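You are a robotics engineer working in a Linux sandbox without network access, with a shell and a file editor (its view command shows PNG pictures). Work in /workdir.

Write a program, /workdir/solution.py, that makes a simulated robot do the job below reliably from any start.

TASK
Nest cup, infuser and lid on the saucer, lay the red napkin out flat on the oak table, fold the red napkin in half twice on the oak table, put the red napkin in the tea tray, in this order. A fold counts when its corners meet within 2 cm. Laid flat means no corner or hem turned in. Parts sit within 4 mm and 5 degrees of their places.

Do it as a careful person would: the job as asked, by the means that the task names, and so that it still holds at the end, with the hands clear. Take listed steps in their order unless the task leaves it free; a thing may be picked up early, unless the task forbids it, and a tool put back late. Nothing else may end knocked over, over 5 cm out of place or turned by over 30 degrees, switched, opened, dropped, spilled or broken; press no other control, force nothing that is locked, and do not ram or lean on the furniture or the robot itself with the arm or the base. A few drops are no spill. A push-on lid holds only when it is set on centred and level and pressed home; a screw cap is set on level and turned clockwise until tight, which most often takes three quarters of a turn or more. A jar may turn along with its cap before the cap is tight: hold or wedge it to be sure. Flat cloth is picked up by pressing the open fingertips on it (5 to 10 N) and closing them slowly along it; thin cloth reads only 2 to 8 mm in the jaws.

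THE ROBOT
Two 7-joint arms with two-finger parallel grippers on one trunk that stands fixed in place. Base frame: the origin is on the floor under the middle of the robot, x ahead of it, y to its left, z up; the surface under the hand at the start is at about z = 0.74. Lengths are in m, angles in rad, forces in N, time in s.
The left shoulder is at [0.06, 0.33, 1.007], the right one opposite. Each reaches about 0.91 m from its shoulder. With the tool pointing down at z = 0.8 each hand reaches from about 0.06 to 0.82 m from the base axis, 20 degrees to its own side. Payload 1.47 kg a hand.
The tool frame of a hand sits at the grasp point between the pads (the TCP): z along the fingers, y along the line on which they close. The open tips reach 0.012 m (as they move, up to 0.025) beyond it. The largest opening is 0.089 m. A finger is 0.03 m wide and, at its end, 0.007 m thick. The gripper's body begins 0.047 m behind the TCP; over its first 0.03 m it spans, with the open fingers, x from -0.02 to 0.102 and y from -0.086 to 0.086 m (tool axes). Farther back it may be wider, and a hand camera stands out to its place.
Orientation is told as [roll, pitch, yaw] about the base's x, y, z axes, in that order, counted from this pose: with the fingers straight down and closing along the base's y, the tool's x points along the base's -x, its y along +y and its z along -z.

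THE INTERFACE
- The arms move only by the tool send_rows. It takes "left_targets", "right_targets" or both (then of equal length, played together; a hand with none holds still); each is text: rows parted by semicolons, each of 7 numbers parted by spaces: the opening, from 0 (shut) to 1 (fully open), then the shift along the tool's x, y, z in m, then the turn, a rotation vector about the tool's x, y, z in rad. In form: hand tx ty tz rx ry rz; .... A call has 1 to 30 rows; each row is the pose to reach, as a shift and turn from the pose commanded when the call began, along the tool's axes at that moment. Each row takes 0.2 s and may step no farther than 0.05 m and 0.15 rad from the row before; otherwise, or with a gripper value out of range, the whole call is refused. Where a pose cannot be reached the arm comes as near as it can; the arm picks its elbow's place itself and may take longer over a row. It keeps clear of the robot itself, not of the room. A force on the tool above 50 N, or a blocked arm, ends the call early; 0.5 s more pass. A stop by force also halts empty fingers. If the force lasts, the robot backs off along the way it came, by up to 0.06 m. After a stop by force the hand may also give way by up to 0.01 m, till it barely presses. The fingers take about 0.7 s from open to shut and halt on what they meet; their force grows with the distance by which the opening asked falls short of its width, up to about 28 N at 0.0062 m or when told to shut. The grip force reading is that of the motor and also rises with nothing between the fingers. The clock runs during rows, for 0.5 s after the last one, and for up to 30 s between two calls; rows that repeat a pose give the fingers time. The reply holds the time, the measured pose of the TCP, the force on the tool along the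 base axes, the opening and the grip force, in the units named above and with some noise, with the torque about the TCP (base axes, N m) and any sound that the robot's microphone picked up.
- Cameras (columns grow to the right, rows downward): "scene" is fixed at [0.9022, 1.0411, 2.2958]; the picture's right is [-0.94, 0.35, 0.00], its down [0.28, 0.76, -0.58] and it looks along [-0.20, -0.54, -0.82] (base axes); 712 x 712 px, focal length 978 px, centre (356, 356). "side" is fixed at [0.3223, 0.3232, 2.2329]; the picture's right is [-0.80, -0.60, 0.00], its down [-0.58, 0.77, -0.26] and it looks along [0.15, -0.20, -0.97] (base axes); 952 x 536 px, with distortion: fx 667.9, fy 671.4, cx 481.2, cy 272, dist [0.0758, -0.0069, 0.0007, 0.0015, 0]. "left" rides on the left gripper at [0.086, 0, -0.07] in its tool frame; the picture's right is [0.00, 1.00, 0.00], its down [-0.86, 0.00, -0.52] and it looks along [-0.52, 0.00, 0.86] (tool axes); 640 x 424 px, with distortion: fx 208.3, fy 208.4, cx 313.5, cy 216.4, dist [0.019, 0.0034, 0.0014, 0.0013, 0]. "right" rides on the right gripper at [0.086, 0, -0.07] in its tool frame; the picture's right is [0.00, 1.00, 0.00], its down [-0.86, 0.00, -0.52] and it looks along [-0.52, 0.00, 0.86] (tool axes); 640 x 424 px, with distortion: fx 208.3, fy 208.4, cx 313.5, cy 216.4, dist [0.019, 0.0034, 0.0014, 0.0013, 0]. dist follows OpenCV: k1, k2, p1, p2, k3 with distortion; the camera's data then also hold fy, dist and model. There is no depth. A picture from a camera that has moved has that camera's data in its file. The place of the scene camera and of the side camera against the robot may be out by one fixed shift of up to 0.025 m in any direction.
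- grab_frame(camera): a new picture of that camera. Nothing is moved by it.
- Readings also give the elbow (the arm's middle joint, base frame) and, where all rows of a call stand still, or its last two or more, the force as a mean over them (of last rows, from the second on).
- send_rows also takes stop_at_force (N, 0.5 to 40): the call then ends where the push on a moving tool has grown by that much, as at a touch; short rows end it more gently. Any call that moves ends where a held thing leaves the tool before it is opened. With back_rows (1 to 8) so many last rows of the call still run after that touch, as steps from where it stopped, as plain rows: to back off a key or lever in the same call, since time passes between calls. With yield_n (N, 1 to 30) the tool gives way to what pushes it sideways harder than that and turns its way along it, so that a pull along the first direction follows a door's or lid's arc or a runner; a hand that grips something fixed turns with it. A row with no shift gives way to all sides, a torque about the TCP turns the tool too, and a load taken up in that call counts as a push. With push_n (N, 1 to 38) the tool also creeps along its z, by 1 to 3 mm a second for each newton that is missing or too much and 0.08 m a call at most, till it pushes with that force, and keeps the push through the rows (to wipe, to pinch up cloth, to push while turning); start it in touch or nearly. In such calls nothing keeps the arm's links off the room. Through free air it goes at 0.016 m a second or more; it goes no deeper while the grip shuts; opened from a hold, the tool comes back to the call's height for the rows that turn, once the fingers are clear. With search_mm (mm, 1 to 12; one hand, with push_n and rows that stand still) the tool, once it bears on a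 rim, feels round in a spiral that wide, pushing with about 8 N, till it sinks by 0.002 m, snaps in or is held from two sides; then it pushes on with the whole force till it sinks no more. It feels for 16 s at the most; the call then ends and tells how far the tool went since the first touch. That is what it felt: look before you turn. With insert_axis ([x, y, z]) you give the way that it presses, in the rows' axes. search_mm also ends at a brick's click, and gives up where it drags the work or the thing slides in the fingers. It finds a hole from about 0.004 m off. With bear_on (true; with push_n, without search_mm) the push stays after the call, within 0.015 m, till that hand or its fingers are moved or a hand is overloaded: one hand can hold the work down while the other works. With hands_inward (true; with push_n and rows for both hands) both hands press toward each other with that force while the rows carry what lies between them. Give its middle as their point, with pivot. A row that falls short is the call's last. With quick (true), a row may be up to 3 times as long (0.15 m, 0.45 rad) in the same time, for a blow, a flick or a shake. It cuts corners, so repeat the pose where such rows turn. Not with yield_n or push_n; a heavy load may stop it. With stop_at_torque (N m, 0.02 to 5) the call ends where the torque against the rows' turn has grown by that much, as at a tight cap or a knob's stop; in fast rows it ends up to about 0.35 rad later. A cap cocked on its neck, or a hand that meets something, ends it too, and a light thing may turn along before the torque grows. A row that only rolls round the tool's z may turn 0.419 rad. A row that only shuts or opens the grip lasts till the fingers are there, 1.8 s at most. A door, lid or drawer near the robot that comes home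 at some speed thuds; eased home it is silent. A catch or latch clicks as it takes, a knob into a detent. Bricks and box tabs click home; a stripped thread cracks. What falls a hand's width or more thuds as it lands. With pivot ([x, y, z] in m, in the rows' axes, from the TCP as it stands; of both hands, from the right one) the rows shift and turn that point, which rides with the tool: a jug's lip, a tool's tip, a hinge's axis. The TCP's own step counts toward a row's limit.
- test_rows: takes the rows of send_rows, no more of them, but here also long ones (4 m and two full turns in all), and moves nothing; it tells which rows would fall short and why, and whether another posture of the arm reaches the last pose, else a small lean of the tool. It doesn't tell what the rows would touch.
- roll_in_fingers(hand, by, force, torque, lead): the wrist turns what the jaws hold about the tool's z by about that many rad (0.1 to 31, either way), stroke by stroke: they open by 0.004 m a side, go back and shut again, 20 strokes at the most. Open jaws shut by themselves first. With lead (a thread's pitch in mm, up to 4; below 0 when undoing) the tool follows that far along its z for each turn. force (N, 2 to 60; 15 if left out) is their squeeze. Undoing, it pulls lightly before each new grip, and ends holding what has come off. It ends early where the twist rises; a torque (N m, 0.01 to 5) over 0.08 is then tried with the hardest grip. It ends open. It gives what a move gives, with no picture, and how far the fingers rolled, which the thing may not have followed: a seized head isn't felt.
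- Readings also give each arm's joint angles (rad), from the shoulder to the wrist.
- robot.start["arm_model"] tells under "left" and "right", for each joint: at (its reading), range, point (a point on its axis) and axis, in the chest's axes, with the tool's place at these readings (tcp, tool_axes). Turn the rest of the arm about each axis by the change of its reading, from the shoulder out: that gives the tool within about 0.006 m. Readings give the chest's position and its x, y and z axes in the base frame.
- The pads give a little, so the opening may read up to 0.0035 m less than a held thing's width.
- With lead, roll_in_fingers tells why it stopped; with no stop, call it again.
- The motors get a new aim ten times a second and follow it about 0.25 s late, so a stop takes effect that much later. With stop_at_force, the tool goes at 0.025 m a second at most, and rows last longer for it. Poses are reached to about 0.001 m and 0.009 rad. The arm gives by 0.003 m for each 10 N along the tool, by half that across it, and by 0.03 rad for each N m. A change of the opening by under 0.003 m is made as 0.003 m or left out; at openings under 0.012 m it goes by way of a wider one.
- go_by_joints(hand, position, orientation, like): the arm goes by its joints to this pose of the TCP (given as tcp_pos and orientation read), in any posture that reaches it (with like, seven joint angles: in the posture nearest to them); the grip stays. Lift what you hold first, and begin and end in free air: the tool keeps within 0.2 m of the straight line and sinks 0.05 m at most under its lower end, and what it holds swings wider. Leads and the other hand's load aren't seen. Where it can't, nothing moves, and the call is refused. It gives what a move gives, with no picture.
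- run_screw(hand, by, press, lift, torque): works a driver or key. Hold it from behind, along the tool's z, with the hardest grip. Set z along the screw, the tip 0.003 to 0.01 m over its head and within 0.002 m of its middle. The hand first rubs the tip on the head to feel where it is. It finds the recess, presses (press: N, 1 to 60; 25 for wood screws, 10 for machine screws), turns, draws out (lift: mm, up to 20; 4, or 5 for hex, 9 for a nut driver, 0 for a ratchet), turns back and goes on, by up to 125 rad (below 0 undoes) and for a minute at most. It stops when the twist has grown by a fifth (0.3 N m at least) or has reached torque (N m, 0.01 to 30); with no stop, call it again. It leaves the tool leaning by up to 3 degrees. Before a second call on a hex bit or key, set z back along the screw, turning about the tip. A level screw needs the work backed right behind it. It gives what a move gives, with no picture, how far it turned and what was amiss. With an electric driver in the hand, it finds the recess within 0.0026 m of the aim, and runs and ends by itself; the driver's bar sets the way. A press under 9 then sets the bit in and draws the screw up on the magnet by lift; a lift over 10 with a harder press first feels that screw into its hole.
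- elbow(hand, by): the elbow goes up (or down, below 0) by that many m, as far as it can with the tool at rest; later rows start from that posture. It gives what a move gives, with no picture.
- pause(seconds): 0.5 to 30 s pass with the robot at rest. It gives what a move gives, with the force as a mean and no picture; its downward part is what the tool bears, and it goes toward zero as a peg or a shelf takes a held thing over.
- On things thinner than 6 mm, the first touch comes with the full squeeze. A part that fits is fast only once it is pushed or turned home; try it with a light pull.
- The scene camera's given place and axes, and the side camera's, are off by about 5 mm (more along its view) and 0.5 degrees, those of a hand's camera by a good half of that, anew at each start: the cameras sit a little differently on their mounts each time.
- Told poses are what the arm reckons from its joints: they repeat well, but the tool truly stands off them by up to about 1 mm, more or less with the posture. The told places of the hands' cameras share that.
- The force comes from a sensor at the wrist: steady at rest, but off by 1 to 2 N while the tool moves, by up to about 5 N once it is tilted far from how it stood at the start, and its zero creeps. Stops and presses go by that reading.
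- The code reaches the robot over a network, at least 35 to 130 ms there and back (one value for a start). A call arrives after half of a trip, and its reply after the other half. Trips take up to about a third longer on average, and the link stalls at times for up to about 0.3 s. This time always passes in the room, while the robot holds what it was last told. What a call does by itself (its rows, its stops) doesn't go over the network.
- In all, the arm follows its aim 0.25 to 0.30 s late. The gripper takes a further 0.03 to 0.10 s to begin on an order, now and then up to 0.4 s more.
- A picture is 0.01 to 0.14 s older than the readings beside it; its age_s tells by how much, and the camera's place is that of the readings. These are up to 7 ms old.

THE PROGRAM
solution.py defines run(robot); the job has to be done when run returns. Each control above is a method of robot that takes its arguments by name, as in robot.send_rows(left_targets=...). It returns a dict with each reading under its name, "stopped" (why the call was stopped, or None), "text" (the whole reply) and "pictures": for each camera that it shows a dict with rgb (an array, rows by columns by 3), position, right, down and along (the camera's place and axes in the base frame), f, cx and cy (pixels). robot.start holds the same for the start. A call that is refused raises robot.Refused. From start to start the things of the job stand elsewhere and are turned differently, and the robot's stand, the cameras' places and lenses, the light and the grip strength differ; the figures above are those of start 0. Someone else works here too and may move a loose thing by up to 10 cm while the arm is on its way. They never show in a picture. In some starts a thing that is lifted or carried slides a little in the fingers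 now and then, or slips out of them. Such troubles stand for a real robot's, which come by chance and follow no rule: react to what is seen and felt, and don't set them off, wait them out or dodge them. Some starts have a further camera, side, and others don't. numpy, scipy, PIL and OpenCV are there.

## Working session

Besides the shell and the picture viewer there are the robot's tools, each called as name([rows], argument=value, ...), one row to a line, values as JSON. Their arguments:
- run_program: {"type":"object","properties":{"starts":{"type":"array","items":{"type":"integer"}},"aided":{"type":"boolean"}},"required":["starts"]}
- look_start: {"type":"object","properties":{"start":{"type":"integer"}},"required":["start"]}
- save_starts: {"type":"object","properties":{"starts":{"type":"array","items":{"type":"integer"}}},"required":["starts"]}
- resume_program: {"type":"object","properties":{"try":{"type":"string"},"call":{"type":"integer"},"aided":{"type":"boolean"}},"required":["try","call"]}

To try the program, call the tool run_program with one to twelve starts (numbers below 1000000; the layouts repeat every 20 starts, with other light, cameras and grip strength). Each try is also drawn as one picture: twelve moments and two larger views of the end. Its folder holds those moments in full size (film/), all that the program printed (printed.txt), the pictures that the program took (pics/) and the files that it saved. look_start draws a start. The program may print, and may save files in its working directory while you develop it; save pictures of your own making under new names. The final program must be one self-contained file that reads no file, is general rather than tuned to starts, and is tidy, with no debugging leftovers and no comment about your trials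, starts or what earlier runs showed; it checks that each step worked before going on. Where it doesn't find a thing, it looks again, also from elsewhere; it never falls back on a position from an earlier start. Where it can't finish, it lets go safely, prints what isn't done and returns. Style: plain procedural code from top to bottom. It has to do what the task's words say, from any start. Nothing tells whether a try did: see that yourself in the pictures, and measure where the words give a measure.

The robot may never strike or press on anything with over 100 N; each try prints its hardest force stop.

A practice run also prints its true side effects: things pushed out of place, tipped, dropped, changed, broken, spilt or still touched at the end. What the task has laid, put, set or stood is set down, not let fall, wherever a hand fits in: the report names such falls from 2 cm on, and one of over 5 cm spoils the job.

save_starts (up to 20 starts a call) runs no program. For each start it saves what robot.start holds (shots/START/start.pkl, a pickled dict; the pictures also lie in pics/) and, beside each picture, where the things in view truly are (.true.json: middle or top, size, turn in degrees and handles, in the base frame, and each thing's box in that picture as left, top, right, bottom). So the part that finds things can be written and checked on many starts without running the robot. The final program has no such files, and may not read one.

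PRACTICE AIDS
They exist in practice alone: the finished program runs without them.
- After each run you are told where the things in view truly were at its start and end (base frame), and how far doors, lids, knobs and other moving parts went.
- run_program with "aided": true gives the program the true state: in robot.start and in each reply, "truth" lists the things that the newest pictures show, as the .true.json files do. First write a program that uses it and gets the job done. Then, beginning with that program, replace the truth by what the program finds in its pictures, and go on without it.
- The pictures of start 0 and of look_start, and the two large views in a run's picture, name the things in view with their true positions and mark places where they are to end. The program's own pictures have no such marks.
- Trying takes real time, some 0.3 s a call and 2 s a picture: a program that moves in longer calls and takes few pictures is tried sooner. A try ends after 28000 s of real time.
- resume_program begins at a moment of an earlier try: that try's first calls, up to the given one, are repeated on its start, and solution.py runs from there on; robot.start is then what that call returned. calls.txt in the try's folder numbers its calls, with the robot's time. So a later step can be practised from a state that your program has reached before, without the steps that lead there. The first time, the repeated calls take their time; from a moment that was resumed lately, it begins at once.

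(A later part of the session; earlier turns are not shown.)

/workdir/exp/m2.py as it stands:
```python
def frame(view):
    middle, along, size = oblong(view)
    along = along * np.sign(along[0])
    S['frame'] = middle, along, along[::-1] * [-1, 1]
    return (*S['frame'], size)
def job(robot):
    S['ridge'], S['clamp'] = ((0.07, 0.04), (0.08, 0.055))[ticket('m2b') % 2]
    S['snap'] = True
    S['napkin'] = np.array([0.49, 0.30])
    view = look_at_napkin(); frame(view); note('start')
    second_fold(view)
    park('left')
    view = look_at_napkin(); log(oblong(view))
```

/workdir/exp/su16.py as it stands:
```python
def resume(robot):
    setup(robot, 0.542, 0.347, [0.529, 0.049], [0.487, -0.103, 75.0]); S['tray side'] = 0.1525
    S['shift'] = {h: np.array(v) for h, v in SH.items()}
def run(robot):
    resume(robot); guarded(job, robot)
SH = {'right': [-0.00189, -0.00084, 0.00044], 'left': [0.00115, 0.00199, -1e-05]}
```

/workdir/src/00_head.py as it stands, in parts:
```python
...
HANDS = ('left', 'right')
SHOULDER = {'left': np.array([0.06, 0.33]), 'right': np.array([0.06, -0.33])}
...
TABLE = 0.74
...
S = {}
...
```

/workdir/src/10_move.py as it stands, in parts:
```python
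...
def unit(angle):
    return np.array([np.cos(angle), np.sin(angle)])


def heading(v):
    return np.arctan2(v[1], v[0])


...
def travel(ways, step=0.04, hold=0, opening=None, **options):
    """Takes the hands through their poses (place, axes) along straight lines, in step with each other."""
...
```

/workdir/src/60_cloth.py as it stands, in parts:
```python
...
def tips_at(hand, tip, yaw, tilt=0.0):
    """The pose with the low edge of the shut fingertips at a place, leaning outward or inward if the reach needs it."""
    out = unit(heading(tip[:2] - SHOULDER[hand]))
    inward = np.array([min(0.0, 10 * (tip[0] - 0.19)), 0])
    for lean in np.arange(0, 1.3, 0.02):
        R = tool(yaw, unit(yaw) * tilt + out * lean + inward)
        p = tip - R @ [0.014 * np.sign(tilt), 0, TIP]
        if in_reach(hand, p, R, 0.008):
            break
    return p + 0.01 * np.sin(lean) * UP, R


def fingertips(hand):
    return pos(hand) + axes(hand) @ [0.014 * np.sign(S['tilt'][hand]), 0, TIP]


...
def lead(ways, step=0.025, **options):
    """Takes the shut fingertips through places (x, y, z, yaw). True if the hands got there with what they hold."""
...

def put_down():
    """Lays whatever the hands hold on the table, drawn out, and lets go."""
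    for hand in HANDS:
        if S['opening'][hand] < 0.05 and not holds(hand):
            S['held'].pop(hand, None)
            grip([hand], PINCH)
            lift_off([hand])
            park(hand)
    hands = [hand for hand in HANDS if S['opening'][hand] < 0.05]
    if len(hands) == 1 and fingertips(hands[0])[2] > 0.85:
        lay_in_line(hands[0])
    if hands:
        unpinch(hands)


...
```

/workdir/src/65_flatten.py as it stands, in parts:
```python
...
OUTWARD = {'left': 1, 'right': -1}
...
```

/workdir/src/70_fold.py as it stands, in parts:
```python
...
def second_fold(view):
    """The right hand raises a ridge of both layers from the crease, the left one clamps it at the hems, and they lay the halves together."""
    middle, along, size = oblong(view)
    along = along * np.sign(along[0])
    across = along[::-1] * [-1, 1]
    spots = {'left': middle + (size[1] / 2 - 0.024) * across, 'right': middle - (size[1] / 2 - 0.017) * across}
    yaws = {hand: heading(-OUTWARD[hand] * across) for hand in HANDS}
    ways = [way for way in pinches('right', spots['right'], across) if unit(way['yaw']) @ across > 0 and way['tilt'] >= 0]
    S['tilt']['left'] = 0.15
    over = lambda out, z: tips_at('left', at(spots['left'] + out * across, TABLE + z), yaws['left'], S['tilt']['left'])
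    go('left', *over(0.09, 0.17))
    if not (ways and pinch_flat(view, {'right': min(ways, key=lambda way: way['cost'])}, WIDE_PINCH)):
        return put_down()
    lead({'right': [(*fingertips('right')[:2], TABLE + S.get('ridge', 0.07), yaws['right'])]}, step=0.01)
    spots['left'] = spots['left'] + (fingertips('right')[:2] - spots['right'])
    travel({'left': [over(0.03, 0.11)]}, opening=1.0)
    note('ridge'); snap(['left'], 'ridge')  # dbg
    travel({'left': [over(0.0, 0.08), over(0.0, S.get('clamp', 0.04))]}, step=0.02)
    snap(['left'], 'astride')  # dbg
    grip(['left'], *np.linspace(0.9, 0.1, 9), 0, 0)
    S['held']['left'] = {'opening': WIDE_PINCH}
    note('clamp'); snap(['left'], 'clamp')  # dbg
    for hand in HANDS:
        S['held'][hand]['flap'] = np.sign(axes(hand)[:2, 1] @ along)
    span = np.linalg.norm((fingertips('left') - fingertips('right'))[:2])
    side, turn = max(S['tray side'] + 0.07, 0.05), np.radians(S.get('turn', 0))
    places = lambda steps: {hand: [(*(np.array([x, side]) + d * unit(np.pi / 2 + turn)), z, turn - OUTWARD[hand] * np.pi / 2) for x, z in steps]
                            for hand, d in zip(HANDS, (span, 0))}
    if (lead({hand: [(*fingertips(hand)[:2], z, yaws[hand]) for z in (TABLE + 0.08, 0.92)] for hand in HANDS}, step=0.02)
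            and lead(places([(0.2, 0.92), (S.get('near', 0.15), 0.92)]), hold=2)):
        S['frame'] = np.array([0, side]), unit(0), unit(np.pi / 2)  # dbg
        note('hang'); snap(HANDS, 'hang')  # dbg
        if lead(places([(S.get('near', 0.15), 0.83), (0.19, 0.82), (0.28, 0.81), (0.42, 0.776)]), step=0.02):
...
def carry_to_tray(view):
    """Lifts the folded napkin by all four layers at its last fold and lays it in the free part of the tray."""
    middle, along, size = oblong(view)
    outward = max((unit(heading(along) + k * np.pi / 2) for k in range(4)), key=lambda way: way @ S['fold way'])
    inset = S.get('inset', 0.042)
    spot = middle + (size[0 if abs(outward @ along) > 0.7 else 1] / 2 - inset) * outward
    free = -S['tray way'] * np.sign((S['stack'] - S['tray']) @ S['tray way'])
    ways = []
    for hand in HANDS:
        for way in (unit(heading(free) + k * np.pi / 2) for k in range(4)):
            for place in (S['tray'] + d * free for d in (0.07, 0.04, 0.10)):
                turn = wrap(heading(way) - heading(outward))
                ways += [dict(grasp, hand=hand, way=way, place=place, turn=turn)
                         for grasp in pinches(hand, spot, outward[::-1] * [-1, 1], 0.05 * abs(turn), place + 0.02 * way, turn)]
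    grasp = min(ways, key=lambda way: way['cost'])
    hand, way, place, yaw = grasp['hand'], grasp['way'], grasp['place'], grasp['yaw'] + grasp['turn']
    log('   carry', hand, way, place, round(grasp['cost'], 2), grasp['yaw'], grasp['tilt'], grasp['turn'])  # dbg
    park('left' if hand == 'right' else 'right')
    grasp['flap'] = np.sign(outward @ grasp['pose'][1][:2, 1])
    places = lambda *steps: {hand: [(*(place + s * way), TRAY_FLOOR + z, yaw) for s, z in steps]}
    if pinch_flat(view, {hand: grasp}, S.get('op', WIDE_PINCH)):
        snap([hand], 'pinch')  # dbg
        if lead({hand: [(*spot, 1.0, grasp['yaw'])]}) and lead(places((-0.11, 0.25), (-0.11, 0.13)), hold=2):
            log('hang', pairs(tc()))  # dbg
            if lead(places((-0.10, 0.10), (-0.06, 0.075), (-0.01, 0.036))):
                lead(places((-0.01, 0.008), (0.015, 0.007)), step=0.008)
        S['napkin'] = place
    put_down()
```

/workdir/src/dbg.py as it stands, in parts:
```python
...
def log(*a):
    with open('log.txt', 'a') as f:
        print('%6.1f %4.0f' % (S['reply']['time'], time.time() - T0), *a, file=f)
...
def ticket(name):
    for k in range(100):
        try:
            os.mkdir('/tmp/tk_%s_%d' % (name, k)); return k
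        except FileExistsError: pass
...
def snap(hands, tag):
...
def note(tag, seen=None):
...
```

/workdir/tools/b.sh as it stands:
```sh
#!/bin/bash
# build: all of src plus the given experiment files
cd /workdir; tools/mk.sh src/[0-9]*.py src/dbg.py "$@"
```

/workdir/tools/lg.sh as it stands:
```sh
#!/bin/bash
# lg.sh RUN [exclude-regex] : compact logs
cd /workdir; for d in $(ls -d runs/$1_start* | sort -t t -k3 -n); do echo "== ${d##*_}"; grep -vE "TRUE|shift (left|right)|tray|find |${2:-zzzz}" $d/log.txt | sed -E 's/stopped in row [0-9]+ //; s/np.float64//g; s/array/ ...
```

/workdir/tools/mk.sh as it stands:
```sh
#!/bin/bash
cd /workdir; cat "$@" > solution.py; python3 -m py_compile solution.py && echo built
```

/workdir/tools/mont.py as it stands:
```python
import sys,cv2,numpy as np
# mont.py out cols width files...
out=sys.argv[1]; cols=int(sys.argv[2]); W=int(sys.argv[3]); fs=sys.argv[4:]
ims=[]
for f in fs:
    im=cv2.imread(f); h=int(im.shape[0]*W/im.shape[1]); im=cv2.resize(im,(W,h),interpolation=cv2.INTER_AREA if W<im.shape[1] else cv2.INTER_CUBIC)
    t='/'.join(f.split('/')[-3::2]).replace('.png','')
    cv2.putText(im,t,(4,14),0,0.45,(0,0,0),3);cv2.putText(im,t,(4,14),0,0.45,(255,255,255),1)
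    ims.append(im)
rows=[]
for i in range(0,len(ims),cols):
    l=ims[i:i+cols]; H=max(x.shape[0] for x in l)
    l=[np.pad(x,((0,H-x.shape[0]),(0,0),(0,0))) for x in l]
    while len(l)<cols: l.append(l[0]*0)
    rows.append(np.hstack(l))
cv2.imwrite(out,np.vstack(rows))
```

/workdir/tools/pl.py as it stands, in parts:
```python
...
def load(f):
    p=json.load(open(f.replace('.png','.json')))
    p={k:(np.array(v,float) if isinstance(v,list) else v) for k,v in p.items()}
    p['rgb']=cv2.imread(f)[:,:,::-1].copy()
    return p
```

```bash
cd /workdir && tools/lg.sh 121 "" 170; tools/lg.sh 122 "" 170; python tools/mont.py view/m.png 7 200 runs/121_start16/f00[345689]*.png runs/121_start16/v02.jpg runs/122_start16/f00[345689]*.png runs/122_start16/v02.jpg
```

```text
== start16
 206.7 4 RES start a [-168 -168 165 170] s [78 73 82 81] z [ 1 10 1 1] max 338 tip [-65 15] 0.0424 0.0421
 214.3 9 shift [-0. -1.] likeness 0.98 overlap 0.98
 223.1 33 pinched [0.0031]
 226.6 45 RES ridge a [-120 -119 124 127] s [51 47 49 47] z [1 9 1 1] max 248 tip [ 0 89] 0.0889 0.0031
 242.7 94 RES clamp a [-110 -108 104 110] s [58 53 59 57] z [1 9 1 1] max 219 tip [ 0 61] 0.0036 0.0031
 249.7 133 stop: ['left hand out of reach, approached as far as the arm can', "row 18 row 18: the arm would meet the robot's body; short by 0.005 m and 0.07 rad", 'right 
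 251.8 144 stop: ['left hand out of reach, approached as far as the arm can', "row 7 row 7: the arm would meet the robot's body; short by 0.004 m and 0.0 rad"] {'left': [
 258.5 168 stop: ['left hand out of reach, approached as far as the arm can', "row 1 row 1: the arm would meet the robot's body; short by 0.003 m and 0.052 rad"] {'left':
 258.5 169 RES end a [-345 -282 -287 -328] s [ 52 134 27 5] z [-133 -30 -252 -261] max 268 tip [-288 118] 0.0824 0.0827
 264.6 180 stop: ['right hand out of reach, approached as far as the arm can', 'row 2 row 2: the arm would meet the other arm; short by 0.019 m and 0.0 rad'] {'right': [0
 272.2 199 [0.1805, 0.29 ], [0., 1.], [0.165, 0.086]
== start16
 206.7 5 RES start a [-168 -168 165 170] s [78 73 82 81] z [ 1 10 1 1] max 338 tip [-65 15] 0.0424 0.0421
 215.1 12 shift [-0. -1.] likeness 0.98 overlap 0.98
 227.0 46 pinched [0.0029]
 230.6 59 RES ridge a [-111 -110 115 118] s [50 46 48 46] z [1 9 2 1] max 230 tip [ 0 89] 0.0889 0.0029
 242.1 95 RES clamp a [-104 -103 98 102] s [54 49 58 55] z [1 9 1 1] max 207 tip [-1 60] 0.0036 0.0029
 249.6 129 stop: ['left hand out of reach, approached as far as the arm can', "row 18 row 18: the arm would meet the robot's body; short by 0.008 m and 0.105 rad"] {'left
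 251.7 138 stop: ['left hand out of reach, approached as far as the arm can', "row 7 row 7: the arm would meet the robot's body; short by 0.009 m and 0.0 rad"] {'left': [
 258.0 164 stop: ['left hand out of reach, approached as far as the arm can', "row 2 row 2: the arm would meet the robot's body; short by 0.007 m and 0.14 rad"] {'left': 
 258.0 165 RES end a [-321 -332 -270 -307] s [ 86 139 110 98] z [-36 1 -74 -73] max 102 tip [-284 115] 0.0824 0.0824
 263.0 178 stop: ['right hand out of reach, approached as far as the arm can', 'row 1 row 1: the arm would meet the other arm; short by 0.006 m and 0.0 rad'] {'right': [0
 270.4 199 [0.1886, 0.2815], [0.1081, 0.9941], [0.2024, 0.1079]
```

View /workdir/view/m.png

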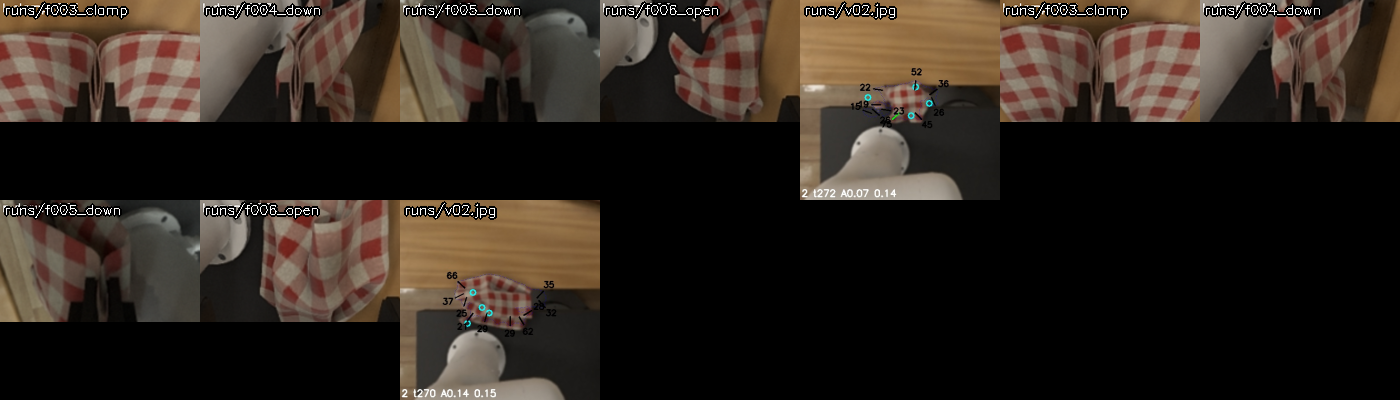

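```bash
cd /workdir && python - <<'EOF'
s=open('src/60_cloth.py').read()
s=s.replace('''leaning outward or inward if the reach needs it."""
    out = unit(heading(tip[:2] - SHOULDER[hand]))
    inward = np.array([min(0.0, 10 * (tip[0] - 0.19)), 0])
''','''leaning outward if the reach needs it."""
    out = unit(heading(tip[:2] - SHOULDER[hand]))
''').replace(" + out * lean + inward)"," + out * lean)")
open('src/60_cloth.py','w').write(s)
s=open('src/70_fold.py').read()
a=s.index("    span = np.linalg.norm((fingertips('left')"); b=s.index("    put_down()\n    note('end')")
s=s[:a]+'''    span = np.linalg.norm(fingertips('left') - fingertips('right'))
    side = max(S['tray side'] + 0.07, 0.05)
    places = lambda steps: {hand: [(x, side + d * np.cos(roll), TABLE + z + (span - d) * np.sin(roll), -OUTWARD[hand] * np.pi / 2) for x, z, roll in steps]
                            for hand, d in zip(HANDS, (span, 0))}
    r = S.get('roll', 0)
    if (lead({hand: [(*fingertips(hand)[:2], z, yaws[hand]) for z in (TABLE + 0.08, 0.92)] for hand in HANDS}, step=0.02)
            and lead(places([(0.3, 0.18, r), (0.235, 0.15, r)]), hold=2)):
        S['frame'] = np.array([0, side]), unit(0), unit(np.pi / 2)  # dbg
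        note('hang'); snap(HANDS, 'hang')  # dbg
        for step in [(0.26, 0.136, r), (0.33, 0.124, r), (0.40, 0.11, r), (0.45, 0.08, r / 2), (0.495, 0.036, 0)]:
            lead(places([step]), step=0.02)
            note('lay')  # dbg
        lead(places([(0.495, 0.007, 0), (0.52, 0.006, 0)]), step=0.008)
        note('down')  # dbg
    S['napkin'], S['fold way'] = np.array([0.47, side + 0.07]), unit(0)
'''+s[b:]
open('src/70_fold.py','w').write(s)
EOF
sed -i "s/    S\['ridge'\], S\['clamp'\] = .*/    S['roll'] = (0, 0.4)[ticket('m2c') % 2]/" exp/m2.py
tools/b.sh exp/m2.py exp/su16.py
```

```text
built
```

resume_program(try="116_start16", call=122, aided=true)

```text
start 16: the program ran to its end; ended at 282 s after 54 calls; force stops 0; side effects: none; picture: runs/123_start16/film.png
truly, at the start (base frame, m): green cup middle [0.439, -0.069, 0.783], turned 75.0 degrees; steel infuser middle [0.545, -0.098, 0.777], turned 75.0 degrees; green lid middle [0.466, -0.18, 0.761], turned 75.0 degrees; red napkin middle [0.625, 0.385, 0.756], its own corners [[0.659, 0.438, 0.74], [0.722, 0.393, 0.747], [0.698, 0.253, 0.741], [0.494, 0.433, 0.741]], 34% lying open; oak table top [0.624, -0.085, 0.74], turned 90.0 degrees; tea tray top [0.487, -0.103, 0.746], turned -105.0 degrees; tea tray middle [0.487, -0.103, 0.751], turned -105.0 degrees; saucer middle [0.529, 0.049, 0.752], turned 75.0 degrees
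truly, at the end (base frame, m): green cup middle [0.439, -0.069, 0.783], turned 75.0 degrees; steel infuser middle [0.545, -0.098, 0.777], turned 75.0 degrees; green lid middle [0.466, -0.18, 0.761], turned 75.0 degrees; red napkin middle [0.478, 0.294, 0.744], its own corners [[0.414, 0.384, 0.741], [0.406, 0.381, 0.741], [0.408, 0.379, 0.749], [0.423, 0.351, 0.741]], 25% lying open; oak table top [0.624, -0.085, 0.74], turned 90.0 degrees; tea tray top [0.487, -0.103, 0.746], turned -105.0 degrees; saucer middle [0.529, 0.049, 0.752], turned 75.0 degrees; tea tray middle [0.487, -0.103, 0.751], turned -105.0 degrees
```

resume_program(try="116_start16", call=122, aided=true)

```text
start 16: the program ran to its end; ended at 280 s after 54 calls; force stops 0; side effects: none; picture: runs/124_start16/film.png
truly, at the start (base frame, m): green cup middle [0.439, -0.069, 0.783], turned 75.0 degrees; steel infuser middle [0.545, -0.098, 0.777], turned 75.0 degrees; green lid middle [0.466, -0.18, 0.761], turned 75.0 degrees; red napkin middle [0.625, 0.385, 0.756], its own corners [[0.659, 0.438, 0.74], [0.722, 0.393, 0.747], [0.698, 0.253, 0.741], [0.494, 0.433, 0.741]], 34% lying open; oak table top [0.624, -0.085, 0.74], turned 90.0 degrees; tea tray top [0.487, -0.103, 0.746], turned -105.0 degrees; tea tray middle [0.487, -0.103, 0.751], turned -105.0 degrees; saucer middle [0.529, 0.049, 0.752], turned 75.0 degrees
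truly, at the end (base frame, m): green cup middle [0.439, -0.069, 0.783], turned 75.0 degrees; steel infuser middle [0.545, -0.098, 0.777], turned 75.0 degrees; green lid middle [0.466, -0.18, 0.761], turned 75.0 degrees; red napkin middle [0.489, 0.287, 0.75], its own corners [[0.413, 0.331, 0.741], [0.409, 0.331, 0.741], [0.409, 0.346, 0.747], [0.431, 0.329, 0.74]], 22% lying open; oak table top [0.624, -0.085, 0.74], turned 90.0 degrees; tea tray top [0.487, -0.103, 0.746], turned -105.0 degrees; saucer middle [0.529, 0.049, 0.752], turned 75.0 degrees; tea tray middle [0.487, -0.103, 0.751], turned -105.0 degrees
```

```bash
cd /workdir && tools/lg.sh 123 "" 170; tools/lg.sh 124 "" 170; python tools/mont.py view/m.png 7 200 runs/123_start16/f00[345689]*.png runs/123_start16/v02.jpg runs/124_start16/f00[345689]*.png runs/124_start16/v02.jpg
```

```text
== start16
 206.8 5 RES start a [-168 -168 165 170] s [78 73 82 81] z [ 1 10 1 1] max 338 tip [-65 15] 0.0424 0.0421
 214.4 11 shift [-0. -0.] likeness 0.98 overlap 0.98
 225.1 43 pinched [0.0031]
 228.6 58 RES ridge a [-121 -119 124 128] s [48 44 51 48] z [1 9 1 1] max 250 tip [ 1 91] 0.0889 0.0031
 245.1 116 RES clamp a [-109 -107 107 112] s [56 51 61 57] z [1 9 1 1] max 221 tip [ 1 62] 0.0031 0.0031
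 251.4 147 RES hang a [248 196 266 249] s [123 136 126 132] z [21 38 32 23] max 71 tip [235 132] 0.0031 0.0031
 252.8 155 RES lay a [272 222 294 275] s [125 137 127 134] z [ 7 24 18 9] max 73 tip [260 132] 0.0031 0.0031
 254.4 164 RES lay a [327 293 358 331] s [127 138 126 130] z [ 1 11 5 4] max 66 tip [330 133] 0.0031 0.0031
 256.0 174 RES lay a [366 358 385 373] s [148 141 132 151] z [1 1 1 1] max 28 tip [400 132] 0.0031 0.0031
 257.6 184 RES lay a [375 369 388 381] s [155 151 128 158] z [1 2 1 1] max 31 tip [450 133] 0.0031 0.0031
 259.3 193 RES lay a [389 388 404 396] s [157 155 128 160] z [1 6 0 1] max 32 tip [494 133] 0.0031 0.0031
 261.8 206 RES down a [407 410 422 415] s [155 154 128 159] z [1 7 1 1] max 31 tip [520 133] 0.0031 0.0031
 270.8 239 RES end a [406 408 423 414] s [159 157 128 162] z [1 9 1 1] max 34 tip [561 132] 0.0832 0.0827
 281.6 248 [0.4786, 0.295 ], [-0.9947, 0.1026], [0.1733, 0.1691]
== start16
 206.7 4 RES start a [-168 -168 165 170] s [78 73 82 81] z [ 1 10 1 1] max 338 tip [-65 15] 0.0424 0.0421
 214.3 10 shift [-0. -1.] likeness 0.98 overlap 0.98
 223.1 38 pinched [0.0031]
 226.6 53 RES ridge a [-120 -119 124 127] s [51 47 49 47] z [1 9 1 1] max 248 tip [ 0 89] 0.0889 0.0031
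 242.7 118 RES clamp a [-110 -108 104 110] s [58 53 59 57] z [1 9 1 1] max 219 tip [ 0 61] 0.0036 0.0031
 249.0 156 RES hang a [239 207 255 246] s [82 82 91 84] z [28 38 34 29] max 49 tip [235 123] 0.0036 0.0031
 250.4 168 RES lay a [268 230 278 268] s [80 80 88 82] z [15 26 22 16] max 49 tip [260 122] 0.0036 0.0031
 252.0 178 RES lay a [342 305 356 344] s [78 80 87 82] z [ 3 13 10 4] max 52 tip [331 122] 0.0036 0.0031
 253.7 188 RES lay a [382 373 408 387] s [72 82 87 77] z [1 1 0 1] max 35 tip [400 124] 0.0036 0.0031
 255.4 197 RES lay a [386 380 408 391] s [76 91 88 81] z [1 7 0 1] max 29 tip [450 130] 0.0036 0.0031
 257.6 214 RES lay a [394 390 417 400] s [ 90 104 96 94] z [2 8 0 1] max 29 tip [494 133] 0.0036 0.0031
 260.0 230 RES down a [407 407 429 412] s [106 121 105 106] z [2 8 0 1] max 28 tip [520 133] 0.0036 0.0031
 269.0 272 RES end a [409 409 431 413] s [109 124 107 109] z [1 7 0 1] max 29 tip [561 132] 0.0827 0.0827
 279.8 283 [0.4855, 0.2925], [-0.9991, 0.0434], [0.1691, 0.168 ]
```

View /workdir/view/m.png

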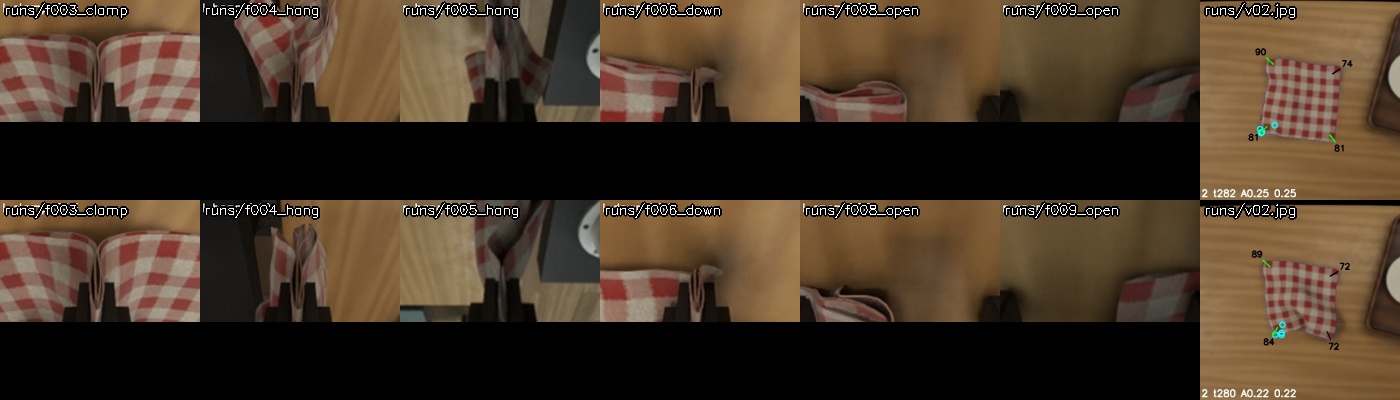

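```bash
cd /workdir && python - <<'EOF'
s=open('src/70_fold.py').read()
a=s.index("    span = np.linalg.norm(fingertips('left')"); b=s.index("    put_down()\n    note('end')")
s=s[:a]+'''    span = np.linalg.norm(fingertips('left') - fingertips('right'))
    side, turn = max(S['tray side'] + 0.07, 0.05), 0.26
    places = lambda steps: {hand: [(*(np.array([x, side + y]) + d * unit(turn + np.pi / 2)), TABLE + z, turn - OUTWARD[hand] * np.pi / 2) for x, y, z in steps]
                            for hand, d in zip(HANDS, (span, 0))}
    path = S['path']
    if (lead({hand: [(*fingertips(hand)[:2], z, yaws[hand]) for z in (TABLE + 0.08, 0.92)] for hand in HANDS}, step=0.02)
            and lead(places([(*path[0][:2], 0.18), path[0]]), hold=2)):
        S['frame'] = np.array([0, side]), unit(turn), unit(turn + np.pi / 2)  # dbg
        note('hang'); snap(HANDS, 'hang')  # dbg
        for step in path[1:-2]:
            lead(places([step]), step=0.02)
            note('lay')  # dbg
        lead(places(path[-2:]), step=0.008)
        note('down')  # dbg
    S['napkin'], S['fold way'] = np.array([0.45, side + 0.07]), unit(turn)
'''+s[b:]
open('src/70_fold.py','w').write(s)
s=open('exp/m2.py').read()
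import re
s=re.sub(r"    S\['roll'\].*","""    S['path'] = ([(0.28, 0.11, 0.14), (0.35, 0.07, 0.124), (0.42, 0.02, 0.11), (0.47, 0.0, 0.08), (0.51, 0.0, 0.036), (0.51, 0.0, 0.007), (0.535, 0.007, 0.006)],
                 [(0.30, 0.13, 0.135), (0.35, 0.07, 0.12), (0.40, 0.01, 0.105), (0.46, -0.01, 0.08), (0.51, 0.0, 0.036), (0.51, 0.0, 0.007), (0.535, 0.007, 0.006)])[ticket('m2d') % 2]""",s)
open('exp/m2.py','w').write(s)
EOF
tools/b.sh exp/m2.py exp/su16.py
```

```text
built
```

resume_program(try="116_start16", call=122, aided=true)

```text
start 16: the program ran to its end; ended at 282 s after 52 calls; force stops 0; side effects: none; picture: runs/125_start16/film.png
truly, at the start (base frame, m): green cup middle [0.439, -0.069, 0.783], turned 75.0 degrees; steel infuser middle [0.545, -0.098, 0.777], turned 75.0 degrees; green lid middle [0.466, -0.18, 0.761], turned 75.0 degrees; red napkin middle [0.625, 0.385, 0.756], its own corners [[0.659, 0.438, 0.74], [0.722, 0.393, 0.747], [0.698, 0.253, 0.741], [0.494, 0.433, 0.741]], 34% lying open; oak table top [0.624, -0.085, 0.74], turned 90.0 degrees; tea tray top [0.487, -0.103, 0.746], turned -105.0 degrees; tea tray middle [0.487, -0.103, 0.751], turned -105.0 degrees; saucer middle [0.529, 0.049, 0.752], turned 75.0 degrees
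truly, at the end (base frame, m): green cup middle [0.439, -0.069, 0.783], turned 75.0 degrees; steel infuser middle [0.545, -0.098, 0.777], turned 75.0 degrees; green lid middle [0.466, -0.18, 0.761], turned 75.0 degrees; red napkin middle [0.477, 0.29, 0.746], its own corners [[0.402, 0.367, 0.741], [0.397, 0.363, 0.741], [0.389, 0.353, 0.751], [0.418, 0.365, 0.741]], 24% lying open; oak table top [0.624, -0.085, 0.74], turned 90.0 degrees; tea tray top [0.487, -0.103, 0.746], turned -105.0 degrees; tea tray middle [0.487, -0.103, 0.751], turned -105.0 degrees; saucer middle [0.529, 0.049, 0.752], turned 75.0 degrees
```

resume_program(try="116_start16", call=122, aided=true)

```text
start 16: the program ran to its end; ended at 273 s after 52 calls; force stops 0; side effects: none; picture: runs/126_start16/film.png
truly, at the start (base frame, m): green cup middle [0.439, -0.069, 0.783], turned 75.0 degrees; steel infuser middle [0.545, -0.098, 0.777], turned 75.0 degrees; green lid middle [0.466, -0.18, 0.761], turned 75.0 degrees; red napkin middle [0.625, 0.385, 0.756], its own corners [[0.659, 0.438, 0.74], [0.722, 0.393, 0.747], [0.698, 0.253, 0.741], [0.494, 0.433, 0.741]], 34% lying open; oak table top [0.624, -0.085, 0.74], turned 90.0 degrees; tea tray top [0.487, -0.103, 0.746], turned -105.0 degrees; tea tray middle [0.487, -0.103, 0.751], turned -105.0 degrees; saucer middle [0.529, 0.049, 0.752], turned 75.0 degrees
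truly, at the end (base frame, m): green cup middle [0.439, -0.069, 0.783], turned 75.0 degrees; steel infuser middle [0.545, -0.098, 0.777], turned 75.0 degrees; green lid middle [0.466, -0.18, 0.761], turned 75.0 degrees; red napkin middle [0.482, 0.293, 0.747], its own corners [[0.424, 0.35, 0.743], [0.395, 0.362, 0.741], [0.392, 0.356, 0.749], [0.438, 0.374, 0.741]], 25% lying open; oak table top [0.624, -0.085, 0.74], turned 90.0 degrees; tea tray top [0.487, -0.103, 0.746], turned -105.0 degrees; tea tray middle [0.487, -0.103, 0.751], turned -105.0 degrees; saucer middle [0.529, 0.049, 0.752], turned 75.0 degrees
```

```bash
cd /workdir && tools/lg.sh 125 "start|shift|ridge" 170; tools/lg.sh 126 "start|shift|ridge" 170; python tools/mont.py view/m.png 7 200 runs/125_start16/f00[345689]*.png runs/125_start16/v02.jpg runs/126_start16/f00[345689]*.png runs/126_start16/v02.jpg
```

```text
== start16
 227.0 50 pinched [0.0029]
 246.6 122 RES clamp a [-110 -109 105 110] s [58 54 60 57] z [1 9 1 1] max 219 tip [-1 60] 0.0031 0.0029
 253.0 159 RES hang a [319 259 329 318] s [156 178 163 161] z [12 29 22 12] max 71 tip [299 167] 0.0031 0.0029
 255.2 180 RES lay a [359 315 389 362] s [114 123 107 117] z [ 1 15 6 4] max 76 tip [357 109] 0.0031 0.0029
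 257.1 195 RES lay a [391 369 414 396] s [66 54 58 68] z [1 1 1 1] max 45 tip [410 44] 0.0031 0.0029
 258.7 206 RES lay a [397 374 416 401] s [44 29 39 46] z [1 1 1 1] max 43 tip [455 12] 0.0031 0.0029
 260.3 220 RES lay a [396 390 415 400] s [35 29 33 38] z [1 7 1 1] max 27 tip [493 2] 0.0031 0.0029
 262.9 244 RES down a [424 412 443 428] s [35 28 31 37] z [1 9 1 1] max 32 tip [519 2] 0.0031 0.0031
 268.1 280 stop: ['right hand out of reach, approached as far as the arm can', 'row 16 row 16: the arm is stretched; short by 0.002 m and 0.0 rad'] {'left': [0.5338, 0.35
 271.2 292 RES end a [420 409 441 426] s [34 26 30 36] z [ 1 11 1 1] max 33 tip [549 2] 0.0824 0.0824
 282.0 301 [0.4765, 0.2874], [-0.0775, 0.997 ], [0.1756, 0.1693]
== start16
 223.2 56 pinched [0.0031]
 237.7 130 RES clamp a [-110 -109 105 110] s [57 53 58 55] z [1 9 1 1] max 220 tip [-1 61] 0.0031 0.0031
 244.1 181 RES hang a [319 286 353 331] s [169 182 175 179] z [ 7 21 18 7] max 67 tip [322 182] 0.0031 0.0031
 246.1 201 RES lay a [333 317 381 372] s [116 117 104 119] z [1 9 1 1] max 66 tip [356 111] 0.0031 0.0031
 247.6 214 RES lay a [348 339 425 371] s [62 52 56 62] z [1 1 1 1] max 86 tip [390 41] 0.0031 0.0031
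 249.3 230 RES lay a [361 354 430 378] s [31 25 35 30] z [1 6 1 1] max 76 tip [442 6] 0.0031 0.0031
 250.8 243 RES lay a [391 389 425 410] s [33 31 35 10] z [1 5 1 2] max 37 tip [493 3] 0.0031 0.0031
 253.2 267 RES down a [417 412 457 439] s [34 28 34 13] z [1 9 1 3] max 46 tip [519 2] 0.0031 0.0031
 258.5 294 stop: ['right hand out of reach, approached as far as the arm can', 'row 16 row 16: the arm is stretched; short by 0.003 m and 0.0 rad'] {'left': [0.5331, 0.35
 260.8 302 RES end a [418 413 462 443] s [33 28 34 14] z [1 9 1 3] max 50 tip [549 2] 0.0827 0.0827
 272.4 311 [0.4784, 0.2912], [0.998 , 0.0637], [0.1743, 0.1713]
```

```bash
cd /workdir && ls runs/123_start16/pics | tr '\n' ' '; cat runs/123_start16/calls.txt | tail -56 | tr '\n' ';' | sed 's/ s / /g' | cut -c1-1500; cat tools/cr.sh tools/crop.py
```

```text
152_scene.json 152_scene.png 155_left.json 155_left.png 156_scene.json 156_scene.png 157_scene.json 157_scene.png 161_right.json 161_right.png 169_scene.json 169_scene.png 170_left.json 170_left.png 172_left.json 172_left.png 175_scene.json 175_scene.png 176_left.json 176_left.png 179_scene.json 179_scene.png 180_left.json 180_left.png 181_right.json 181_right.png 183_scene.json 183_scene.png 185_scene.json 185_scene.png 187_scene.json 187_scene.png 189_scene.json 189_scene.png 191_scene.json 191_scene.png 193_scene.json 193_scene.png 195_left.json 195_left.png 196_right.json 196_right.png 198_left.json 198_left.png 199_right.json 199_right.png 201_scene.json 201_scene.png 207_left.json 207_left.png 208_scene.json 208_scene.png 121 204.9 grab_frame;122 205.0 grab_frame;123 205.9 go_by_joints;124 206.8 send_rows;125 206.8 grab_frame;126 207.1 grab_frame;127 207.2 grab_frame;128 209.5 go_by_joints;129 213.0 go_by_joints;130 214.4 send_rows;131 214.5 grab_frame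;132 216.2 send_rows;133 217.8 send_rows;134 223.9 send_rows;135 225.1 send_rows;136 227.4 send_rows;137 228.6 send_rows;138 228.8 grab_frame;139 228.9 grab_frame;140 230.5 send_rows;141 230.6 grab_frame;142 245.1 send_rows;143 245.2 grab_frame;144 245.3 grab_frame;145 247.6 send_rows;146 251.4 send_rows;147 251.6 grab_frame;148 251.7 grab_frame;149 251.8 grab_frame;150 252.8 send_rows;151 252.9 grab_frame;152 254.4 send_rows;153 254.5 grab_frame;154 256.0 send_rows;155 256.1 grab_frame;156 257.6 send_rows;157 257.7 grab_frame;158 259.3 send_rows;159 259.4 grab_frame;160 261.8 send_rows;161 261.9 grab_frame;162 262.9 send_rows;163 263.0 grab_frame;164 263.1 grab_frame;165 267.9 send_rows;166 268.0 grab_frame;167 268.1 grab_frame;168 270.8 send_rows;169 270.9 grab_frame;170 271.8 send_rows;171 274.6 go_by_joints;172 275.6 send_rows;173 280.0 go_by_joints;174 281.6 send_rows;175 281.7 grab_frame;176 281.9 grab_frame;
#!/bin/bash
cd /workdir; D=$(ls -d runs/* | tail -1); python3 tools/crop.py view/m.png ${2:-4} 210 150 420 320 1.7 $(ls $D/pics/*$1.png | grep -v 000_)
import sys,cv2,numpy as np
# crop.py out cols x0 y0 x1 y1 scale files
out=sys.argv[1]; cols=int(sys.argv[2]); x0,y0,x1,y1=map(int,sys.argv[3:7]); s=float(sys.argv[7]); fs=sys.argv[8:]
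ims=[]
for f in fs:
    im=cv2.resize(cv2.imread(f)[y0:y1,x0:x1],None,fx=s,fy=s,interpolation=cv2.INTER_CUBIC)
    t=f.split('/')[-1].replace('.png','')
    cv2.putText(im,t,(4,14),0,0.45,(0,0,0),3);cv2.putText(im,t,(4,14),0,0.45,(255,255,255),1)
    ims.append(im)
while len(ims)%cols: ims.append(ims[0]*0)
cv2.imwrite(out,np.vstack([np.hstack(ims[i:i+cols]) for i in range(0,len(ims),cols)]))
```

```bash
cd /workdir && python - <<'EOF'
import cv2, numpy as np, json
d='runs/123_start16/pics/'
ims=[]
for n in (179,183,185,187,189):
    j=json.load(open(d+'%d_scene.json'%n)); 
    if n==179: print(j.keys())
    im=cv2.imread(d+'%d_scene.png'%n)
    j={k:np.array(v) for k,v in j.items() if k in('position','right','down','along','f','cx','cy')}
    p=np.array([0.33,0.33,0.8])-j['position']; z=p@j['along']; u=int(p@j['right']/z*j['f']+j['cx']); v=int(p@j['down']/z*j['f']+j['cy'])
    ims.append(cv2.resize(np.pad(im,((100,100),(100,100),(0,0)))[v+100-70:v+100+70,u+100-90:u+100+90],None,fx=1.7,fy=1.7,interpolation=cv2.INTER_CUBIC))
top=np.hstack(ims)
b=np.hstack([cv2.resize(cv2.imread(d+f)[60:330,160:480],None,fx=1.5,fy=1.5) for f in ('180_left.png','181_right.png')])
b=np.pad(b,((0,0),(0,top.shape[1]-b.shape[1]),(0,0)))
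cv2.imwrite('view/m.png',np.vstack([top,b]))
EOF
```

```text
dict_keys(['position', 'right', 'down', 'along', 'f', 'cx', 'cy', 'age_s'])
```

View /workdir/view/m.png

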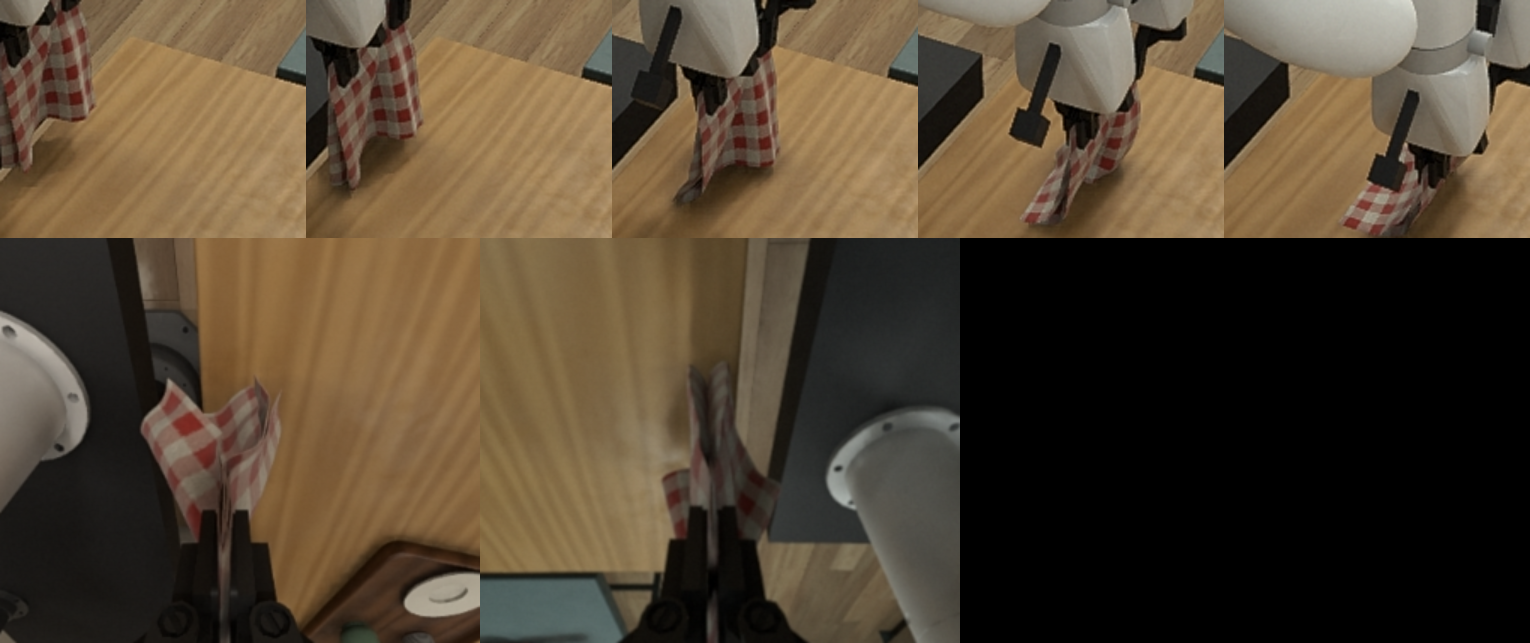

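```bash
cd /workdir && cat > exp/m3.py <<'EOF'
def job(robot):
    k = ticket('m3a') % 2
    S['snap'] = True
    S['tilt'] = {'left': 0.15, 'right': 0.2}
    S['frame'] = np.array([0.235, 0.2225]), unit(0), unit(np.pi / 2); S['order'] = np.array([1, 2, 3, 0])
    tips = {h: fingertips(h) for h in HANDS}
    def to(d, tl, tr):
        S['tilt'] = {'left': tl, 'right': tr}
        travel({h: [tips_at(h, tips[h] + [0.03, OUTWARD[h] * d / 2, 0.01], -OUTWARD[h] * np.pi / 2, S['tilt'][h])] for h in HANDS}, step=0.01, hold=4)
        note('%.3f %.2f %.2f' % (d, tl, tr)); log(S['reply']['left_wrist_force'], S['reply']['right_wrist_force']); snap(['left'], 'd%.0f' % (1000 * d))
    to(0, 0.15, 0.2)
    if k == 0:
        for d in (0.003, 0.006, 0.009): to(d, 0.15, 0.2)
        to(0.006, 0.02, 0.02)
    else:
        to(0, 0.15, 0.02); to(0, 0.02, 0.02); to(0.003, 0.02, 0.02); to(0.003, 0.3, 0.3)
EOF
tools/b.sh exp/m3.py exp/su16.py
```

```text
built
```

resume_program(try="123_start16", call=149, aided=true)

```text
start 16: the program ran to its end; ended at 262 s after 15 calls; force stops 0; side effects: napkin is still touched; picture: runs/127_start16/film.png
truly, at the start (base frame, m): green cup middle [0.439, -0.069, 0.783], turned 75.0 degrees; steel infuser middle [0.545, -0.098, 0.777], turned 75.0 degrees; green lid middle [0.466, -0.18, 0.761], turned 75.0 degrees; red napkin middle [0.625, 0.385, 0.756], its own corners [[0.659, 0.438, 0.74], [0.722, 0.393, 0.747], [0.698, 0.253, 0.741], [0.494, 0.433, 0.741]], 34% lying open; oak table top [0.624, -0.085, 0.74], turned 90.0 degrees; tea tray top [0.487, -0.103, 0.746], turned -105.0 degrees; tea tray middle [0.487, -0.103, 0.751], turned -105.0 degrees; saucer middle [0.529, 0.049, 0.752], turned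 75.0 degrees
truly, at the end (base frame, m): green cup middle [0.439, -0.069, 0.783], turned 75.0 degrees; steel infuser middle [0.545, -0.098, 0.777], turned 75.0 degrees; green lid middle [0.466, -0.18, 0.761], turned 75.0 degrees; red napkin middle [0.265, 0.294, 0.851], its own corners [[0.273, 0.37, 0.771], [0.274, 0.363, 0.769], [0.246, 0.368, 0.78], [0.281, 0.369, 0.779]], 6% lying open; oak table top [0.624, -0.085, 0.74], turned 90.0 degrees; tea tray top [0.487, -0.103, 0.746], turned -105.0 degrees; saucer middle [0.529, 0.049, 0.752], turned 75.0 degrees; tea tray middle [0.487, -0.103, 0.751], turned -105.0 degrees
```

resume_program(try="123_start16", call=149, aided=true)

```text
start 16: the program ran to its end; ended at 262 s after 15 calls; force stops 0; side effects: napkin is still touched; picture: runs/128_start16/film.png
truly, at the start (base frame, m): green cup middle [0.439, -0.069, 0.783], turned 75.0 degrees; steel infuser middle [0.545, -0.098, 0.777], turned 75.0 degrees; green lid middle [0.466, -0.18, 0.761], turned 75.0 degrees; red napkin middle [0.625, 0.385, 0.756], its own corners [[0.659, 0.438, 0.74], [0.722, 0.393, 0.747], [0.698, 0.253, 0.741], [0.494, 0.433, 0.741]], 34% lying open; oak table top [0.624, -0.085, 0.74], turned 90.0 degrees; tea tray top [0.487, -0.103, 0.746], turned -105.0 degrees; tea tray middle [0.487, -0.103, 0.751], turned -105.0 degrees; saucer middle [0.529, 0.049, 0.752], turned 75.0 degrees
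truly, at the end (base frame, m): green cup middle [0.439, -0.069, 0.783], turned 75.0 degrees; steel infuser middle [0.545, -0.098, 0.777], turned 75.0 degrees; green lid middle [0.466, -0.18, 0.761], turned 75.0 degrees; red napkin middle [0.263, 0.294, 0.856], its own corners [[0.288, 0.354, 0.777], [0.285, 0.345, 0.775], [0.229, 0.36, 0.789], [0.305, 0.344, 0.787]], 8% lying open; oak table top [0.624, -0.085, 0.74], turned 90.0 degrees; tea tray top [0.487, -0.103, 0.746], turned -105.0 degrees; saucer middle [0.529, 0.049, 0.752], turned 75.0 degrees; tea tray middle [0.487, -0.103, 0.751], turned -105.0 degrees
```

```bash
cd /workdir && tools/lg.sh 127 "" 170; tools/lg.sh 128 "" 170; python tools/mont.py view/m.png 5 240 runs/127_start16/f00*.png runs/128_start16/f00*.png
```

```text
== start16
 254.0 205 RES 0.000 0.15 0.20 a [44 -7 67 47] s [126 136 127 134] z [32 48 44 34] max 75 tip [ 30 132] 0.0031 0.0031
 254.0 205 [-0.1, -2.0, -1.0] [-0.2, 2.3, 1.1]
 255.9 217 RES 0.003 0.15 0.20 a [41 -6 65 45] s [128 137 129 137] z [30 46 42 33] max 72 tip [ 30 134] 0.0031 0.0031
 255.9 217 [0.1, -3.1, -1.0] [-0.3, 3.6, 1.1]
 257.8 230 RES 0.006 0.15 0.20 a [43 -5 65 46] s [129 138 130 139] z [30 45 42 33] max 71 tip [ 30 135] 0.0031 0.0031
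 257.8 230 [0.1, -6.5, -1.4] [-0.2, 7.2, 1.4]
 259.7 241 RES 0.009 0.15 0.20 a [44 -2 61 44] s [132 140 135 144] z [31 46 43 34] max 63 tip [ 30 135] 0.0031 0.0031
 259.7 241 [0.0, -12.2, -2.4] [-0.2, 12.2, 2.1]
 261.8 254 RES 0.006 0.02 0.02 a [40 12 46 38] s [140 146 146 148] z [29 40 40 31] max 34 tip [ 30 137] 0.0031 0.0031
 261.8 254 [0.2, -8.7, -2.1] [-0.1, 8.9, 2.2]
== start16
 254.0 14 RES 0.000 0.15 0.20 a [44 -7 67 47] s [126 136 127 134] z [32 48 44 34] max 75 tip [ 30 132] 0.0031 0.0031
 254.0 14 [-0.1, -2.0, -1.0] [-0.2, 2.3, 1.1]
 256.1 27 RES 0.000 0.15 0.02 a [43 -9 64 45] s [128 139 128 136] z [31 48 42 34] max 74 tip [ 30 133] 0.0031 0.0031
 256.1 27 [-0.3, -2.4, -1.4] [-0.2, 2.3, 1.6]
 258.0 39 RES 0.000 0.02 0.02 a [40 0 53 40] s [137 142 142 144] z [29 44 40 32] max 53 tip [ 30 133] 0.0031 0.0031
 258.0 39 [0.1, 0.7, -0.2] [-0.5, -0.2, 0.6]
 259.9 51 RES 0.003 0.02 0.02 a [38 2 47 37] s [137 139 142 142] z [27 40 38 29] max 45 tip [ 30 134] 0.0031 0.0031
 259.9 51 [0.1, -0.7, -0.9] [0.0, 1.0, 0.6]
 262.2 64 RES 0.003 0.30 0.30 a [50 -6 71 53] s [123 136 121 131] z [35 49 47 37] max 79 tip [ 29 133] 0.0031 0.0031
 262.2 64 [0.0, -7.3, -1.5] [-0.2, 8.0, 1.2]
```

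```bash
cd /workdir && python - <<'EOF'
s=open('src/70_fold.py').read()
s=s.replace("S['tilt']['left'] = 0.15\n","S['tilt']['left'] = S.get('lt', 0.35)\n")
s=s.replace("""    span = np.linalg.norm(fingertips('left') - fingertips('right'))
""","""    span = np.linalg.norm(fingertips('left') - fingertips('right')) + S.get('spread', 0.002)
""")
s=s.replace("""    if (lead({hand: [(*fingertips(hand)[:2], z, yaws[hand]) for z in (TABLE + 0.08, 0.92)] for hand in HANDS}, step=0.02)
            and lead(places([(*path[0][:2], 0.18), path[0]]), hold=2)):
""","""    lifted = lead({hand: [(*fingertips(hand)[:2], z, yaws[hand]) for z in (TABLE + 0.08, 0.92)] for hand in HANDS}, step=0.02)
    S['tilt'] = {hand: 0.05 for hand in HANDS}
    if lifted and lead(places([(*path[0][:2], 0.18), path[0]]), hold=2):
""")
s=s.replace("log('   carry'","log('   carry'").replace("note('hang'); snap(HANDS, 'hang')","note('hang'); snap(HANDS, 'hang'); log(S['reply']['left_wrist_force'])")
open('src/70_fold.py','w').write(s)
s=open('exp/m2.py').read()
import re
a=s.index("    S['path']"); b=s.index("    S['snap']")
s=s[:a]+"""    S['lt'] = (0.35, 0.48)[ticket('m2e') % 2]
    S['path'] = [(0.27, 0.0, 0.145), (0.34, 0.0, 0.13), (0.41, 0.0, 0.112), (0.46, 0.0, 0.08), (0.50, 0.0, 0.036), (0.50, 0.0, 0.007), (0.525, 0.007, 0.006)]
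"""+s[b:]
open('exp/m2.py','w').write(s)
EOF
tools/b.sh exp/m2.py exp/su16.py
```

```text
built
```

resume_program(try="116_start16", call=122, aided=true)

```text
start 16: the program ran to its end; ended at 273 s after 52 calls; force stops 0; side effects: none; picture: runs/129_start16/film.png
truly, at the start (base frame, m): green cup middle [0.439, -0.069, 0.783], turned 75.0 degrees; steel infuser middle [0.545, -0.098, 0.777], turned 75.0 degrees; green lid middle [0.466, -0.18, 0.761], turned 75.0 degrees; red napkin middle [0.625, 0.385, 0.756], its own corners [[0.659, 0.438, 0.74], [0.722, 0.393, 0.747], [0.698, 0.253, 0.741], [0.494, 0.433, 0.741]], 34% lying open; oak table top [0.624, -0.085, 0.74], turned 90.0 degrees; tea tray top [0.487, -0.103, 0.746], turned -105.0 degrees; tea tray middle [0.487, -0.103, 0.751], turned -105.0 degrees; saucer middle [0.529, 0.049, 0.752], turned 75.0 degrees
truly, at the end (base frame, m): green cup middle [0.439, -0.069, 0.783], turned 75.0 degrees; steel infuser middle [0.545, -0.098, 0.777], turned 75.0 degrees; green lid middle [0.466, -0.18, 0.761], turned 75.0 degrees; red napkin middle [0.46, 0.296, 0.743], its own corners [[0.372, 0.368, 0.742], [0.368, 0.362, 0.742], [0.371, 0.356, 0.753], [0.384, 0.374, 0.741]], 26% lying open; oak table top [0.624, -0.085, 0.74], turned 90.0 degrees; tea tray top [0.487, -0.103, 0.746], turned -105.0 degrees; tea tray middle [0.487, -0.103, 0.751], turned -105.0 degrees; saucer middle [0.529, 0.049, 0.752], turned 75.0 degrees
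```

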